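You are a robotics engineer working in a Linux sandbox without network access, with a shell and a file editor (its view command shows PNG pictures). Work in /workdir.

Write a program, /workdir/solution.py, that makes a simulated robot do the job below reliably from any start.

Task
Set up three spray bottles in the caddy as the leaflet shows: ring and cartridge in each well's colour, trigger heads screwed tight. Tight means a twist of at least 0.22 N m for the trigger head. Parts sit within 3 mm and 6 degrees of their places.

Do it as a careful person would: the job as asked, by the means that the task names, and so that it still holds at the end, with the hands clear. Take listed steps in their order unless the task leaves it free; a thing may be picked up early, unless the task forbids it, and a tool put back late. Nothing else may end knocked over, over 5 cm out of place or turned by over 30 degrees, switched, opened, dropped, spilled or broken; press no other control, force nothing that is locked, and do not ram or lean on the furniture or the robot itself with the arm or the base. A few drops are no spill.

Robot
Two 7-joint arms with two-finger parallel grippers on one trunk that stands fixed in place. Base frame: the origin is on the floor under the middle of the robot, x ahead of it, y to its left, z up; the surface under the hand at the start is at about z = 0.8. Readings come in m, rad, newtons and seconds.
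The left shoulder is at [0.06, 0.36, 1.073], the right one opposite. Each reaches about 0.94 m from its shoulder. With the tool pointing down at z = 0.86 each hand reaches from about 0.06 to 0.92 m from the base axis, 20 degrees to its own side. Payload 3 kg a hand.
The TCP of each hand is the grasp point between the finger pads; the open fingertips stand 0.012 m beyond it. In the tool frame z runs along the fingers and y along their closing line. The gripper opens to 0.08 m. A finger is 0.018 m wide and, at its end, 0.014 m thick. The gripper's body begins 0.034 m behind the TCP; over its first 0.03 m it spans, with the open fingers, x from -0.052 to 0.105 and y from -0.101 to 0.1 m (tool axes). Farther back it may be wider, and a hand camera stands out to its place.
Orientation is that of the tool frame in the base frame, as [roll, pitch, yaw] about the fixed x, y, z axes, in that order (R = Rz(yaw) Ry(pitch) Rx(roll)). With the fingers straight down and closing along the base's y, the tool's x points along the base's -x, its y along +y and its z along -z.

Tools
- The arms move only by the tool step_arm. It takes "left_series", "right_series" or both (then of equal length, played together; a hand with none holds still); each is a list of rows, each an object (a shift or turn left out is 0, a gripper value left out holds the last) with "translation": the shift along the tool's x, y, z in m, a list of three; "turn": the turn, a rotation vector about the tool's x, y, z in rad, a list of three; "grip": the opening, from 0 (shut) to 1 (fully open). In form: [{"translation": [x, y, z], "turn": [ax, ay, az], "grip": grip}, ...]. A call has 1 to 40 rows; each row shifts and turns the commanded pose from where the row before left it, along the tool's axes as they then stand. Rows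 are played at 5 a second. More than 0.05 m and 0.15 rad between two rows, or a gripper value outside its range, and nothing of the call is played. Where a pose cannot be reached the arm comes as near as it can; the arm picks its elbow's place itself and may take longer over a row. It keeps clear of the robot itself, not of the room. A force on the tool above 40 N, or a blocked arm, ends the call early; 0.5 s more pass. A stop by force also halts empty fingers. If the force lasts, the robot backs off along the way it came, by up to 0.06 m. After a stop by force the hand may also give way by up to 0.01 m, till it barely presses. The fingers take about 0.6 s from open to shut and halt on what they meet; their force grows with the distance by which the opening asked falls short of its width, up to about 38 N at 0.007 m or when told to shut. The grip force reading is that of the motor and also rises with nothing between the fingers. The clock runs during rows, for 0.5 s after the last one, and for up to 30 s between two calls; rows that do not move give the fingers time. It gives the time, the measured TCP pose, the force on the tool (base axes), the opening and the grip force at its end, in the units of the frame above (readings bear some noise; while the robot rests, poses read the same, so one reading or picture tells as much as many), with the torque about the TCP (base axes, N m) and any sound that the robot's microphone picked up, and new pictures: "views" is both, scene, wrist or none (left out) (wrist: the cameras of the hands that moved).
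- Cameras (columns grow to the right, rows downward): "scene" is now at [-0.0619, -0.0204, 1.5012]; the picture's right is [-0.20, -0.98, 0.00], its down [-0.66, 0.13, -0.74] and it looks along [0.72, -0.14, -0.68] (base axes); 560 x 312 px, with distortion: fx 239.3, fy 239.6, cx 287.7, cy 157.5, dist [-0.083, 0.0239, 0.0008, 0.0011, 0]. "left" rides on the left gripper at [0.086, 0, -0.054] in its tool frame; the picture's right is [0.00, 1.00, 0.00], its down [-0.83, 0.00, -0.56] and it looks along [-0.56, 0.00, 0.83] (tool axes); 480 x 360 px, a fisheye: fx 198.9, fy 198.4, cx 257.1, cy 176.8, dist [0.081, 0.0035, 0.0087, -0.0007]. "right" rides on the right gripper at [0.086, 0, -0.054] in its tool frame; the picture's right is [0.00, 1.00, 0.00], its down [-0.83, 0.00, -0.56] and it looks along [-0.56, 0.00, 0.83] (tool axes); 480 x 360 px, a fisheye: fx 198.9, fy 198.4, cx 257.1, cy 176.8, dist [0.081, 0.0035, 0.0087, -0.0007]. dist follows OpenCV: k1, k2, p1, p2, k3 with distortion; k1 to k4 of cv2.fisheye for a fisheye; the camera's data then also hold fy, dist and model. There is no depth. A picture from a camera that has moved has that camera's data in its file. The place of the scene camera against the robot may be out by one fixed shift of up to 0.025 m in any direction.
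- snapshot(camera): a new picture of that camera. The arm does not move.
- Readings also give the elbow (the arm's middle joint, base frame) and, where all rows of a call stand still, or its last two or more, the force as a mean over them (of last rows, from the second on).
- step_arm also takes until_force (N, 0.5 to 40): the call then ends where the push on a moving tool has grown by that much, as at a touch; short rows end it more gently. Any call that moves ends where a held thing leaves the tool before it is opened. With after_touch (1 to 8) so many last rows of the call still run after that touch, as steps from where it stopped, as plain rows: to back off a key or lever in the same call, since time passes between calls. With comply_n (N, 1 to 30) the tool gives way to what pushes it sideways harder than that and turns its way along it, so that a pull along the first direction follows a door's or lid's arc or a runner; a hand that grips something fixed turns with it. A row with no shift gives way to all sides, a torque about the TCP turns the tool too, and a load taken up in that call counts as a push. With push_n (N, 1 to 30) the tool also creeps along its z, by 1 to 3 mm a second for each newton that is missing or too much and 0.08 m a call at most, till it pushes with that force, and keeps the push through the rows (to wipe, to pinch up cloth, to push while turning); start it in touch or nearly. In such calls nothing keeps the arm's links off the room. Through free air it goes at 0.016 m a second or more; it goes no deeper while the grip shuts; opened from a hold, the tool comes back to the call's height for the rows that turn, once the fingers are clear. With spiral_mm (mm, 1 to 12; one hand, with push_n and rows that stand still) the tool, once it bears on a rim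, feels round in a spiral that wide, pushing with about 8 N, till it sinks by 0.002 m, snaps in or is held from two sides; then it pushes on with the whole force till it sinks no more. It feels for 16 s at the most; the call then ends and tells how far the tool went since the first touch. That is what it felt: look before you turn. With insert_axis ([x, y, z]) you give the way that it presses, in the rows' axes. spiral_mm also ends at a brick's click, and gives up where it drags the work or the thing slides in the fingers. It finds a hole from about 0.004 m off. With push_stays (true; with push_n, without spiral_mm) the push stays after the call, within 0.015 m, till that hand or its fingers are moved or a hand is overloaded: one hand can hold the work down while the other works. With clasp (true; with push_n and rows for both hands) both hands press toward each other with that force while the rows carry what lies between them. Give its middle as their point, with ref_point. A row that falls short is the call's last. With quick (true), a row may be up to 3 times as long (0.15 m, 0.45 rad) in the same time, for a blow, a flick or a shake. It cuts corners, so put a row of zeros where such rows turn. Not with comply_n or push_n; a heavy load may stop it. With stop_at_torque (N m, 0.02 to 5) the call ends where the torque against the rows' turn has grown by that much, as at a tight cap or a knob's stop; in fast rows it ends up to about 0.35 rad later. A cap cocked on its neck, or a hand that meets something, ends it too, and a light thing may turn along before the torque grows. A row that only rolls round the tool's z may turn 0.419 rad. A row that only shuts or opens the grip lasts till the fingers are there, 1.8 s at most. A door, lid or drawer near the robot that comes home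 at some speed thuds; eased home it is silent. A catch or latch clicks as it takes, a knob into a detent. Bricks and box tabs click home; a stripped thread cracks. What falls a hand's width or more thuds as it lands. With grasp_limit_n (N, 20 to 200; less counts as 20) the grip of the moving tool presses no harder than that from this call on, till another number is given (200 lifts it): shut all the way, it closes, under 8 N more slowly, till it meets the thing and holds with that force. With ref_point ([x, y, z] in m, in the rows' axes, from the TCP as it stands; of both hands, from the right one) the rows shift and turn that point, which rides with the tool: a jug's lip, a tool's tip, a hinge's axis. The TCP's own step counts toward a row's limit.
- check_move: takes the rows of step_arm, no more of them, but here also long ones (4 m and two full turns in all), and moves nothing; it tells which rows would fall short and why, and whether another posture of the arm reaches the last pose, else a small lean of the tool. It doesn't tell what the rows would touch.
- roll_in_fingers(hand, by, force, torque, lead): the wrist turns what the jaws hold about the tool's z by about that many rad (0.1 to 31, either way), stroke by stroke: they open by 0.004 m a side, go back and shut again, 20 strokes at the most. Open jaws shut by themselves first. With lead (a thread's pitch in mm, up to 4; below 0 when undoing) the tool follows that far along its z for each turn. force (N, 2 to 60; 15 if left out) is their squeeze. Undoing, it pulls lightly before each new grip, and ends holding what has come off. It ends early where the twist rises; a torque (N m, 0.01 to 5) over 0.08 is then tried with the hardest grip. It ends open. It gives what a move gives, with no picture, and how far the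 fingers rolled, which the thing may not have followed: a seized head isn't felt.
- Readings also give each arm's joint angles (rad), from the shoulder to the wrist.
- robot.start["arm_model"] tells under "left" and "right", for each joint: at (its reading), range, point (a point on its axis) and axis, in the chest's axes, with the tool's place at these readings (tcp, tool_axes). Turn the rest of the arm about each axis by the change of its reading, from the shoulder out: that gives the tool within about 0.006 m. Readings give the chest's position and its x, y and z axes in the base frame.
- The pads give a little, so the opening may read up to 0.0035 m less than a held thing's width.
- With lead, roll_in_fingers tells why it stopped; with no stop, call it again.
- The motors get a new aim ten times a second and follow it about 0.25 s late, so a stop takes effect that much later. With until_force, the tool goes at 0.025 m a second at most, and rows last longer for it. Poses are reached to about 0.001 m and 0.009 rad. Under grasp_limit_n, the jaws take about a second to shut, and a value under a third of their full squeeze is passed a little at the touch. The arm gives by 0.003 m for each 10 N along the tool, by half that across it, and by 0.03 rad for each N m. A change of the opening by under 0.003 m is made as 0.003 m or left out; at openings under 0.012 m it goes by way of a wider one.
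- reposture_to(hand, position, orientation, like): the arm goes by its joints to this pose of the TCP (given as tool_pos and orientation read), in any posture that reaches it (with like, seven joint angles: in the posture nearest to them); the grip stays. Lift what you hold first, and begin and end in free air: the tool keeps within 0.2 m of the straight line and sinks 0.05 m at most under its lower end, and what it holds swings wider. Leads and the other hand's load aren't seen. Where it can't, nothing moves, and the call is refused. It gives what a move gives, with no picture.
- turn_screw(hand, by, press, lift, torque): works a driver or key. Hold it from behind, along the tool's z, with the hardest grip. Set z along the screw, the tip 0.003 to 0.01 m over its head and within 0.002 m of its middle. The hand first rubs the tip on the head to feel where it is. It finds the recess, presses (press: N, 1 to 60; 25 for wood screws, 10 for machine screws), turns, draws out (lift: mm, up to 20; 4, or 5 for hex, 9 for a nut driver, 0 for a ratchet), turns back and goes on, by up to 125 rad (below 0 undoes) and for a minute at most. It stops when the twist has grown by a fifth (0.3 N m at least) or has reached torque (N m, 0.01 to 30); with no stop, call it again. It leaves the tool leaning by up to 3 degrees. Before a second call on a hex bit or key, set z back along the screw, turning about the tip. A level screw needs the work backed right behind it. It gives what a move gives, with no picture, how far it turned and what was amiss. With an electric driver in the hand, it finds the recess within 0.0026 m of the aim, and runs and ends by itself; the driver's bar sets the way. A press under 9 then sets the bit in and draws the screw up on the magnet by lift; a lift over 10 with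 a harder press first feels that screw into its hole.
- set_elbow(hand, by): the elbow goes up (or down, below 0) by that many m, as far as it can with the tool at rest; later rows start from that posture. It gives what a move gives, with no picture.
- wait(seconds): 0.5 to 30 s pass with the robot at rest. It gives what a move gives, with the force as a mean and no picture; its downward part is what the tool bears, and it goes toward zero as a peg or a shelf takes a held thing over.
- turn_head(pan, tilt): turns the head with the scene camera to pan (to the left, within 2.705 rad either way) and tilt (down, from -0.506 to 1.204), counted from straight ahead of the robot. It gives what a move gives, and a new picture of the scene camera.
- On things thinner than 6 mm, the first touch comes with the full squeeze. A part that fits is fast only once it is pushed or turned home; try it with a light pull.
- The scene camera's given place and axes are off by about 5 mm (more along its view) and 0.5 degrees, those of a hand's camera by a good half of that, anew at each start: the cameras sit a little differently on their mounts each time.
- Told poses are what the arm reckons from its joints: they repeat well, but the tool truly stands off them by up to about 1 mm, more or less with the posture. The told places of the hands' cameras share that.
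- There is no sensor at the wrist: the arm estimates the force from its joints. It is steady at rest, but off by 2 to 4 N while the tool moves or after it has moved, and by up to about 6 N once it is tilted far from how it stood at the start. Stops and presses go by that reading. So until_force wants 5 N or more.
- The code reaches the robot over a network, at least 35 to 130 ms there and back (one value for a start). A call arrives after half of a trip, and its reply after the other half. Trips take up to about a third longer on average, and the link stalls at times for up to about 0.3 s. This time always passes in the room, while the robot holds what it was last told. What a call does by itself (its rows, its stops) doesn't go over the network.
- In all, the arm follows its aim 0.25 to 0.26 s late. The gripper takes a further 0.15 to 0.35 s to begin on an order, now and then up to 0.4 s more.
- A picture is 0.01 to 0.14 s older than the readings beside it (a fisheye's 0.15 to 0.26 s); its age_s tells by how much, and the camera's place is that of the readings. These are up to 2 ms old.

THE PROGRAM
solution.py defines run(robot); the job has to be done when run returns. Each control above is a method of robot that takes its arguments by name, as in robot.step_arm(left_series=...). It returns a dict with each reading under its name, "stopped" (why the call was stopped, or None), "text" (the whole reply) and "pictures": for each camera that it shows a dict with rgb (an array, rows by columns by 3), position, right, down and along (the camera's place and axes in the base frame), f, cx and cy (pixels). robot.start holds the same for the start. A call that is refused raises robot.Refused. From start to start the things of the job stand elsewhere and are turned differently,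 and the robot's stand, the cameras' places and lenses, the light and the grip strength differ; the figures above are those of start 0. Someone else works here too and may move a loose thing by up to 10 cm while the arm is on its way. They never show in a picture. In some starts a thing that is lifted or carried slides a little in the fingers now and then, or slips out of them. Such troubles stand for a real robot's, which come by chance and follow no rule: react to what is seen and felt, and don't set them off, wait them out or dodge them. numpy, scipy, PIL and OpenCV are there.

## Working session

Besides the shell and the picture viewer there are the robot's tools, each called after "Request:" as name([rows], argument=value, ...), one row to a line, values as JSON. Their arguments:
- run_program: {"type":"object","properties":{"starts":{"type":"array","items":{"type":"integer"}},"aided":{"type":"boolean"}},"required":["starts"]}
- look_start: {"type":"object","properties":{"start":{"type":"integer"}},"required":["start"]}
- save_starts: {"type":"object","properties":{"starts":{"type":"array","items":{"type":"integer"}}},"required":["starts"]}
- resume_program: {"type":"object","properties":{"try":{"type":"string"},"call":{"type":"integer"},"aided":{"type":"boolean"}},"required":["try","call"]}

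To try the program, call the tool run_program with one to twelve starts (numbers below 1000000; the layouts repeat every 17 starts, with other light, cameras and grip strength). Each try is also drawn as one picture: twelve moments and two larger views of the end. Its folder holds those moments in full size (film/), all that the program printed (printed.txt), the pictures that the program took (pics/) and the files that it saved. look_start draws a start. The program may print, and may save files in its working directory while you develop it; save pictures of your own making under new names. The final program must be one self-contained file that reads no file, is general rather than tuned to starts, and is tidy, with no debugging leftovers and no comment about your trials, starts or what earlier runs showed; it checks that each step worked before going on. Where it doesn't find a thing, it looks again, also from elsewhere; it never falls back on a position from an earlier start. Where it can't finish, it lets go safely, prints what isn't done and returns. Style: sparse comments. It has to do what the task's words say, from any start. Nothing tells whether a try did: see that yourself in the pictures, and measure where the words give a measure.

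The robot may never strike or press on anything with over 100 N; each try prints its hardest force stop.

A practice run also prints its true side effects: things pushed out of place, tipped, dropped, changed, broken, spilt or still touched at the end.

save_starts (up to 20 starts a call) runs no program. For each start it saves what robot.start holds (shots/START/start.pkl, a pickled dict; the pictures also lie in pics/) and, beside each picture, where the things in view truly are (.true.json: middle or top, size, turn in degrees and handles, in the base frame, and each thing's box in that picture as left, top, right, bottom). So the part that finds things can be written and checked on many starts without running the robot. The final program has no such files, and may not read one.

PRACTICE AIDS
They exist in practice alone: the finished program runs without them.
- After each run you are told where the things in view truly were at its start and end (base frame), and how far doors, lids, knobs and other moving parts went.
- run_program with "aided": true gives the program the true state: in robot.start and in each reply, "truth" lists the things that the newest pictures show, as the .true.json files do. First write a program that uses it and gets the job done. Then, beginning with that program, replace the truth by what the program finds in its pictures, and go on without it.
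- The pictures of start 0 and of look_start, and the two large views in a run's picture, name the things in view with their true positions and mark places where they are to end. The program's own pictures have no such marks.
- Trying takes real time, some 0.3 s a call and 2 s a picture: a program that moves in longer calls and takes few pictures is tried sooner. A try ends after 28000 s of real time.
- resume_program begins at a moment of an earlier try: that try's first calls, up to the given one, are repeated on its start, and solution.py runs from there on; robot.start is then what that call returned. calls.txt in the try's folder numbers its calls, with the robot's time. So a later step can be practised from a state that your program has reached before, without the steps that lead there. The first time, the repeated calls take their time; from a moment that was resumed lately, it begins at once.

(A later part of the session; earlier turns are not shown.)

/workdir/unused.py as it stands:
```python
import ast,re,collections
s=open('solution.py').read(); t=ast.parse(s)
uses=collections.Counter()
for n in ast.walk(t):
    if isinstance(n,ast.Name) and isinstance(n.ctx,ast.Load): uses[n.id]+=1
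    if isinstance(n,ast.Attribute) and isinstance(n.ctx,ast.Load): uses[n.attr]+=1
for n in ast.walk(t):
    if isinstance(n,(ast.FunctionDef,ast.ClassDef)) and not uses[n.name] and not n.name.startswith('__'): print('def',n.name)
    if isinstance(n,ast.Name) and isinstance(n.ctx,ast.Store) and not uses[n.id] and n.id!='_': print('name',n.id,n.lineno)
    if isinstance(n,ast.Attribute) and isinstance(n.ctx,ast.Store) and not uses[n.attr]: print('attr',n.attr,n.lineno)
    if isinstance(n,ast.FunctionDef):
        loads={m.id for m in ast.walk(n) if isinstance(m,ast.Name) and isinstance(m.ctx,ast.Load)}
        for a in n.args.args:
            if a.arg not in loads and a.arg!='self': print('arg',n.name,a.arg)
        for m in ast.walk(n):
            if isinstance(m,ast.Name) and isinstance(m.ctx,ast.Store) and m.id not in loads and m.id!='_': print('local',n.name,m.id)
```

View /workdir/v/b.png

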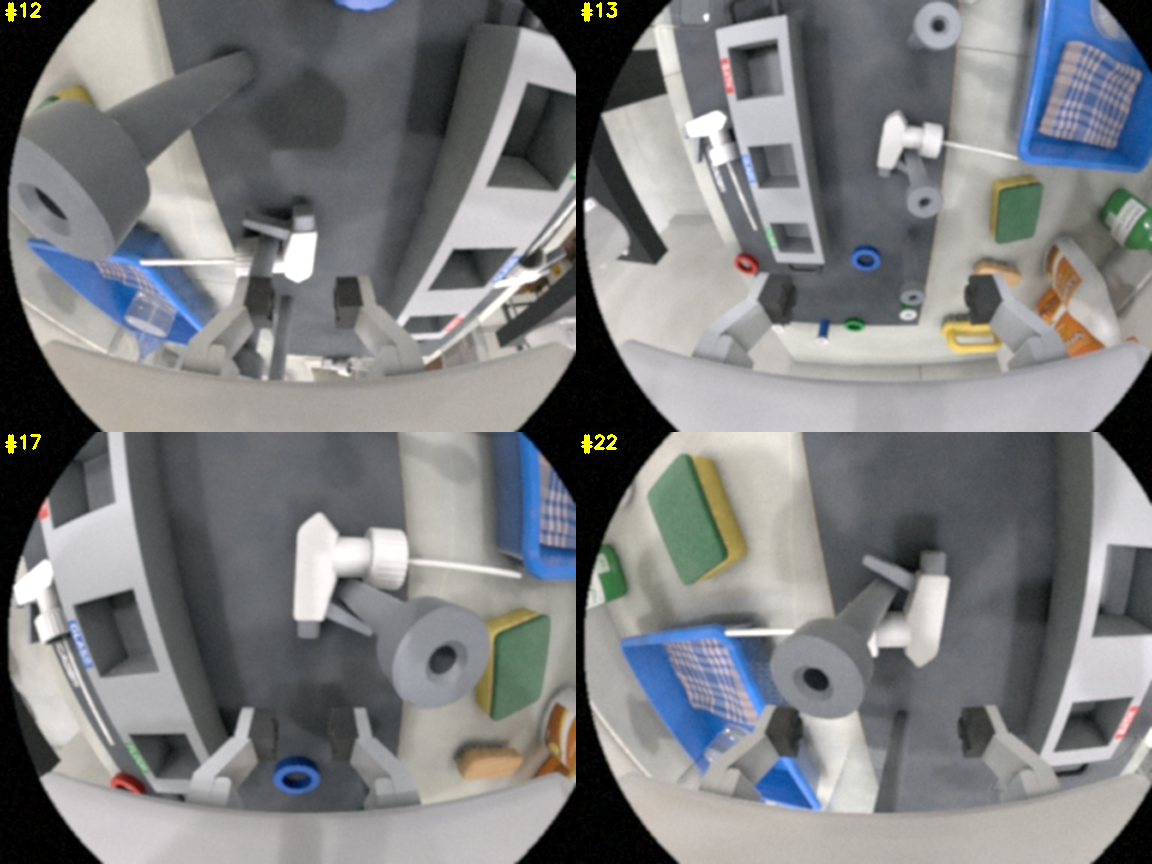

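View /workdir/v/a.png

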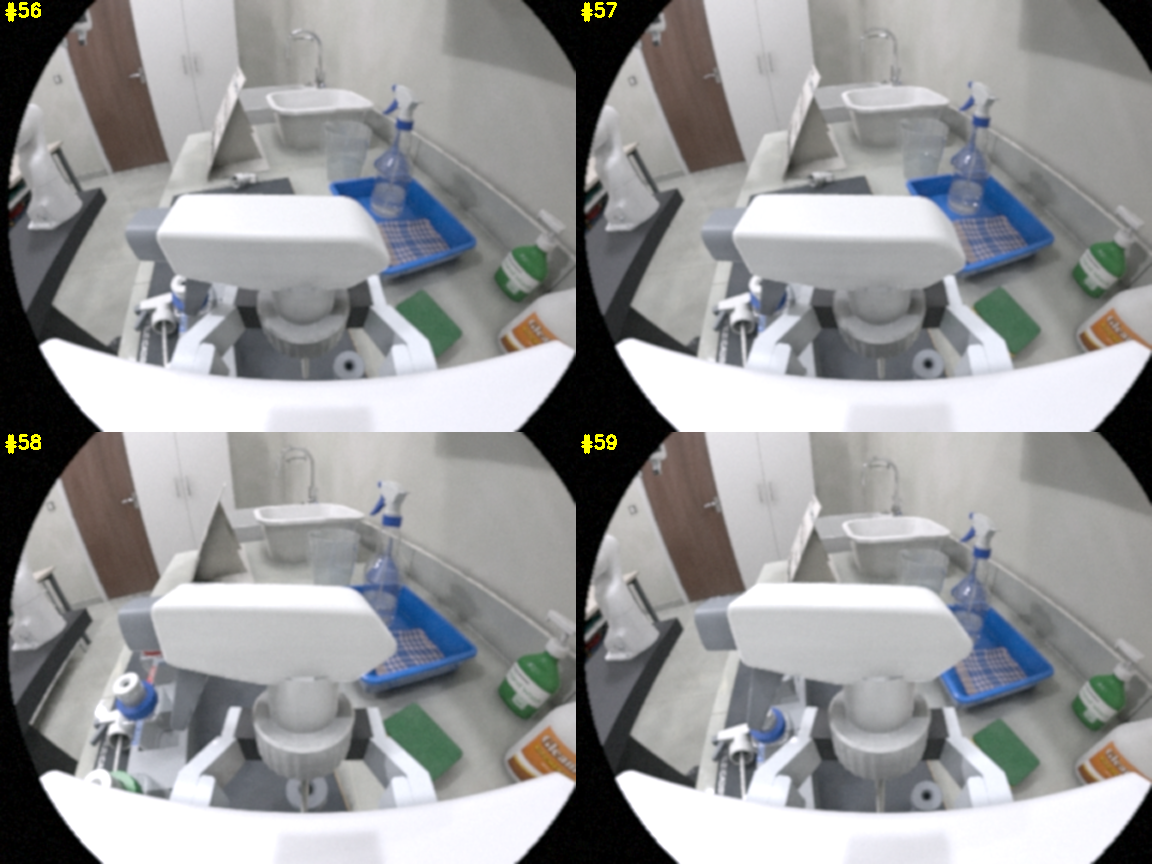

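```bash
cd /workdir; cat src/b_vision.py; awk 'length>120' src/*.py; python unused.py; sh build.sh final; diff <(cat src_049/*.py) solution.py && echo same; grep -n "#" solution.py | grep -v "# -----" | cut -c1-170
```

```text
# ---------------------------------------------------------------- pictures

def hand_pieces(opening):
    pieces = [Piece(block((-20.5, 20.5), (-104, 104), (-110, -35)), "grey")]
    gap = opening / MM / 2
    for side in (-1, 1):
        tip = block((-10.5, 10.5), (gap - 0.5, gap + 15), (-6, 14))
        root = block((-14, 14), (gap + 6, gap + 30), (-36, -20))
        pieces.append(Piece(np.vstack([tip, root]) * (1, side, 1), "grey"))
    return pieces


def camera_pose(picture):
    axes = np.c_[picture["right"], picture["down"], picture["along"]]
    return pose(picture["position"], Rotation.from_matrix(axes).as_matrix())


class View:
    """A picture of a hand's fisheye, which sits at `seat` on the tool; its views share the correction `mount`."""

    def __init__(self, picture, tool, opening, seat, mount):
        self.told, self.tool, self.mount = tool @ seat, tool, mount
        self.focus = np.array([picture["f"], picture["fy"]])
        self.middle = np.array([picture["cx"], picture["cy"]])
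        self.dist = np.r_[np.asarray(picture["dist"])[::-1], 1]
        self.raw = np.asarray(picture["rgb"])
        self.opening = opening
        self.mask()
        self.develop(self.raw.astype(np.float32))

    def mask(self):
        """Marks the pixels that the hand leaves free."""
        size = self.raw.shape
        v, u = np.mgrid[1.5:size[0]:4, 1.5:size[1]:4]
        flat = (np.c_[u.ravel(), v.ravel()] - self.middle) / self.focus
        table = np.linspace(0, 1.4, 100)
        angle = np.interp(np.linalg.norm(flat, axis=1), table * np.polyval(self.dist, table ** 2), table)
        in_tool = inv(self.tool) @ self.T
        far = carry(in_tool, np.c_[unit(flat) * np.sin(angle)[:, None], np.cos(angle)])
        free = angle < 62 * DEG
        for piece in hand_pieces(self.opening):
            free &= ~piece.hides(in_tool[:3, 3], far)
        free = cv2.resize(free.reshape(u.shape).astype(np.float32), size[1::-1])
        free[:3], free[-3:], free[:, :3], free[:, -3:] = 0, 0, 0, 0
        self.valid = (free > 0.9).astype(np.float32)

    def develop(self, rgb):
        pixels = rgb[self.valid > 0]
        grey = pixels[np.ptp(pixels, axis=1) < 0.25 * pixels.max(1)]
        rgb = rgb / grey.mean(0)
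        rgb /= np.percentile(rgb.mean(2)[self.valid > 0], 92)
        self.rgb = cv2.GaussianBlur(rgb, (0, 0), 0.6).astype(np.float32)
        low, middle, high = np.moveaxis(np.sort(self.rgb, 2), 2, 0)
        hues = np.clip(2.5 * (self.rgb - middle[..., None]) / (high[..., None] + 0.15) - 0.15, 0, 1)
        self.tones = np.dstack([hues, np.minimum(low, 1.3), 1 - np.minimum(high, 1.0)])
        steps = np.linalg.norm(self.rgb[:, 1:] - self.rgb[:, :-1], axis=2)
        self.grain = np.percentile(steps[self.valid[:, 1:] > 0], 35)

    @property
    def T(self):
        return self.told @ twist(self.mount)

    def project(self, points):
        T = self.T
        q = (points - T[:3, 3]) @ T[:3, :3]
        r = np.hypot(q[..., 0], q[..., 1]) + 1e-9
        angle = np.minimum(np.arctan2(r, q[..., 2]), 1.5)
        return q[..., :2] * (angle * np.polyval(self.dist, angle ** 2) / r)[..., None] * self.focus + self.middle


def pad_view(views):
    """The mean of one camera's views with open fingers: it shows the pads against an even ground."""
    mean = copy.copy(views[0])
    mean.develop(np.mean([view.raw for view in views], 0, np.float32))
    mean.valid = np.ones_like(mean.valid)
    return mean


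def sample(image, uv, how=cv2.INTER_LINEAR):
    return cv2.remap(image, uv.astype(np.float32), None, how)


class Edges:
    """Where a body's edges should lie in a view, and where the picture has them."""

    def __init__(self, body, view, reach, others=()):
        shape, eye = body.shape, view.T[:3, 3]
        seen, rim = shape.outline(carry(inv(body.T), eye))
        self.total = len(seen)
        points = carry(body.T, shape.point[seen])
        uv = view.project(points)
        keep = sample(view.valid, uv[:, None])[:, 0] > 0.99 if len(seen) else np.zeros(0, bool)
        for other in others:
            if keep.any() and np.linalg.norm(np.cross(other.centre - eye, unit(body.centre - eye))) < (
                    other.shape.radius + shape.radius):
                keep[keep] = ~other.hides(eye, points[keep])
        self.count = keep.sum()
        if self.count < 6:
            self.count = 0
            return
        seen, rim, uv, self.points = seen[keep], rim[keep], uv[keep], points[keep]
        slope = (view.project(self.points[:, None] + 1e-5 * np.eye(3)) - uv[:, None]) / 1e-5
        run, out = (np.einsum("ni,nij->nj", v[seen] @ body.T[:3, :3].T, slope) for v in (shape.tangent, shape.out))
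        self.length = np.linalg.norm(run, axis=1) / np.linalg.norm(slope, axis=(1, 2)) * np.sqrt(2)
        run = unit(run)
        normal = run[:, ::-1] * (1, -1)
        normal *= np.where(np.sum(normal * out, 1) < 0, -1, 1)[:, None]
        self.slope = np.einsum("nij,nj->ni", slope, normal)
        self.uv, self.normal = uv, normal
        self.trace(view, run, np.where(rim, shape.channel[seen], -1), reach)

    def trace(self, view, run, channel, reach):
        steps = np.arange(-np.ceil(reach) - 1.5, np.ceil(reach) + 1.6, 0.5)
        line = self.uv[:, None] + steps[:, None] * self.normal[:, None]
        rgb = sum(sample(view.rgb, line + s * run[:, None], cv2.INTER_CUBIC) for s in (-1, 0, 1)) / 3
        strength = np.linalg.norm(rgb[:, 2:] - rgb[:, :-2], axis=2)
        tones = np.dstack([sample(view.tones[..., :4], line), sample(view.tones[..., 4], line)])
        tone = tones[np.arange(self.count), :, channel]
        falls = (tone[:, :-2] > tone[:, 2:]) | (channel < 0)[:, None]
        rows, steps = np.arange(self.count), steps[2:-2]
        inner = strength[:, 1:-1]
        peak = (inner >= strength[:, :-2]) & (inner > strength[:, 2:])
        merit = peak * np.where(falls[:, 1:-1], 1, np.where(channel < 3, 0.05, 0.2)[:, None])
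        merit = merit * np.sqrt(inner) * np.exp(-0.7 * (steps / reach) ** 2)
        best = merit.argmax(1)
        a, b, c = (strength[rows, best + k] for k in range(3))
        self.miss = steps[best] + 0.25 * (a - c) / np.minimum(a - 2 * b + c, -1e-6)
        self.trust = (merit[rows, best] > 0) * b ** 2 / (b ** 2 + (2.5 * view.grain) ** 2) * np.minimum(self.length, 1)
        self.trust *= np.where(falls[rows, best + 1], 1, np.where(channel < 3, 0.05, 0.5))


def in_view(body, views, others=()):
    """The share of the body's edges that lie in a view, summed over the views."""
    return sum(edges.count / max(edges.total, 1) for edges in (Edges(body, view, 1, others) for view in views))


def support(body, views, others=(), within=0.9):
    """The share of the body's visible edges that the pictures bear out, within so many pixels."""
    found = expected = 0.0
    for view in views:
        edges = Edges(body, view, 3, others)
        if edges.count:
            weight = 1 / np.linalg.norm(body.centre - view.T[:3, 3]) ** 2
            found += weight * np.sum(edges.trust * np.exp(-(edges.miss / within) ** 2))
            expected += weight * np.minimum(edges.length, 1).sum()
    return found / expected if expected else 0.0


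FLAT = np.array([20 * MM, 20 * MM, 0.1 * MM, 0.05 * DEG, 0.05 * DEG, 20 * DEG])
FREE = np.array([20 * MM, 20 * MM, 10 * MM, 15 * DEG, 15 * DEG, 20 * DEG])
MOUNT = np.array([2 * MM, 2 * MM, 3.5 * MM, 0.25 * DEG, 0.25 * DEG, 0.25 * DEG])
PAD_WEIGHT = 30  # the pads ride with the camera, so their edges are free of the arm's errors
COARSE, FINE = (6, 5, 4, 3, 2, 2, 1.5), (3, 2, 2, 1.5)


def fit(bodies, views, slack, reaches=COARSE, others=(), frame=None, pad_views=()):
    """Moves the bodies, and the mounts of the pad views' cameras, till the edges match the pictures.

    The slack tells how far a body may shift and turn, about the frame's origin and axes.
    """
    mounts = [view.mount for view in pad_views]
    size = 6 * (len(bodies) + len(mounts))
    spread = np.r_[np.broadcast_to(slack, (len(bodies), 6)).ravel(), np.tile(MOUNT, len(mounts))]
    frames = [pose(body.centre) if frame is None else frame for body in bodies]
    begin = [body.T for body in bodies]
    state = np.r_[np.zeros(6 * len(bodies)), np.ravel(mounts)]
    for reach in reaches:
        sights = [(Edges(body, view, reach, [b for b in (*bodies, *others) if b is not body]), view,
                   [(i, frames[i] @ pose(state[6 * i:6 * i + 3]), 1)])
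                  for (i, body), view in itertools.product(enumerate(bodies), views)]
        sights += [(Edges(Body("pads", view.tool), view, 1.5 * reach), view, []) for view in pad_views]
        blocks = []
        for edges, view, pivots in sights:
            if not edges.count:
                continue
            J = np.zeros((edges.count, size))
            pivots += [(len(bodies) + k, view.T, -1) for k, mount in enumerate(mounts) if mount is view.mount]
            for k, F, sign in pivots:
                lever = np.cross(edges.points - F[:3, 3], edges.slope)
                J[:, 6 * k:6 * k + 6] = sign * np.c_[edges.slope @ F[:3, :3], lever @ F[:3, :3]]
            blocks.append((J, edges.miss, edges.trust * (PAD_WEIGHT if view in pad_views else 1)))
        if not blocks:
            return
        J, miss, trust = (np.concatenate(part) for part in zip(*blocks))
        step = np.zeros(size)
        for scale in (reach, reach / 2, reach / 3):
            weight = trust / (1 + ((miss - J @ step) / scale) ** 2) ** 2 / (0.25 * reach + 0.4) ** 2
            step = np.linalg.solve((J.T * weight) @ J + np.diag(spread ** -2),
                                   J.T @ (weight * miss) - state / spread ** 2)
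        state += step
        for i, body in enumerate(bodies):
            body.T = frames[i] @ twist(state[6 * i:6 * i + 6]) @ inv(frames[i]) @ begin[i]
        for mount, value in zip(mounts, state[6 * len(bodies):].reshape(-1, 6)):
            mount[:] = value


def align_on_pads(view):
    """Sets the mount of a pad view's camera by the pads alone, starting from all sides."""
    tries = []
    for begin in MM * block((-6, -2, 2, 6), (-6, -2, 2, 6), (-6, 0, 6)):
        view.mount[:] = np.r_[begin, 0, 0, 0]
        fit([], [], FLAT, pad_views=[view])
        tries.append((support(Body("pads", view.tool), [view]), view.mount.copy()))
    view.mount[:] = max(tries, key=lambda found: found[0])[1]
def _
def _
def _
def _
def _
def _
def _
def _
def _
def _
def _
def _
def _
arg _ old
local _ k
local _ k
local back k
local fwd k
same
442:PAD_WEIGHT = 30  # the pads ride with the camera, so their edges are free of the arm's errors
787:        self.low[3] = max(self.low[3], 0.5)  # short of the straight elbow
794:        self.twin = self.spine(self.parked_joints[None])[0] * (1, -1, 1)  # the other arm, parked
862:# Tool frame: palm, its bulge in two steps, flange, plug, camera, boom, wrist, knob. A finger counts y from its pad.
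871:# Board frame: what the hands may come close to, and the walls, shelf and stored things that they keep off.
960:CROWN, LIFT = 149 * MM, 127 * MM  # where a standing head is held, and how far it is lifted to clear its post
961:SAG = {"bottle": 22 * MM, "ring": 8 * MM, "cartridge": 12 * MM, "head": 40 * MM}  # a part may hang lower than reckoned
1003:    # The camera rides on the shroud's side, from where it sees the tube's end and the post.
1015:# How a part in a well is made fast: pressed down with the fingertips or, if it is a head, held to be screwed.
1020:# Where else a part can be pinched: the ends of the line on which the TCP may lie, the turn of the closing line,
1021:# width, depth of the pads, spins, and how far the closing jaws may draw the part along.
1387:        if load is not None:  # what is carried stays over the counter
1499:THREAD_TURN, THREAD_TRAVEL = 619 * DEG, 5 * MM  # of a head, from the first touch till it is tight
1509:        self.unsure = False  # the top part has yet to be pressed home or screwed tight
1510:        self.turn_left = 0.0  # the least that its head has yet to be turned
1533:        self.give = 0.0  # of the margin round the low things behind the board, for a part that lies among them
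1605:# Board frame: where the hands look from (x, y, height over the mat, yaw in degrees).
1620:        self.plan = self.grip = None  # the plan under way, and the pose of its part in the tool frame
1817:        if body.kind == "cartridge":  # a dark hole in a light flange
1846:COLLAR_ON = 24 * MM  # above its seat; from there on the thread may catch, and a head would lift its bottle
1849:PATIENCE = 10  # troubles in a row, with no part set up between them
1866:        self.focus = None  # where to look again after trouble
1867:        self.clear = set()  # parts that the bottles will not shut in
1868:        self.tried = []  # places at which the part in the hand was to be put down
1947:    # Choosing the next move
2014:    # Taking a part
2088:    # Putting it down
2270:    # Screwing a head on
```

```bash
cd /workdir; python unused.py; cp solution.py final_052.py; wc -l solution.py; free -m
```

```text
2317 solution.py
               total        used        free      shared  buff/cache   available
Mem:            3984         390        3460          13         372        3594
Swap:              0           0           0
```

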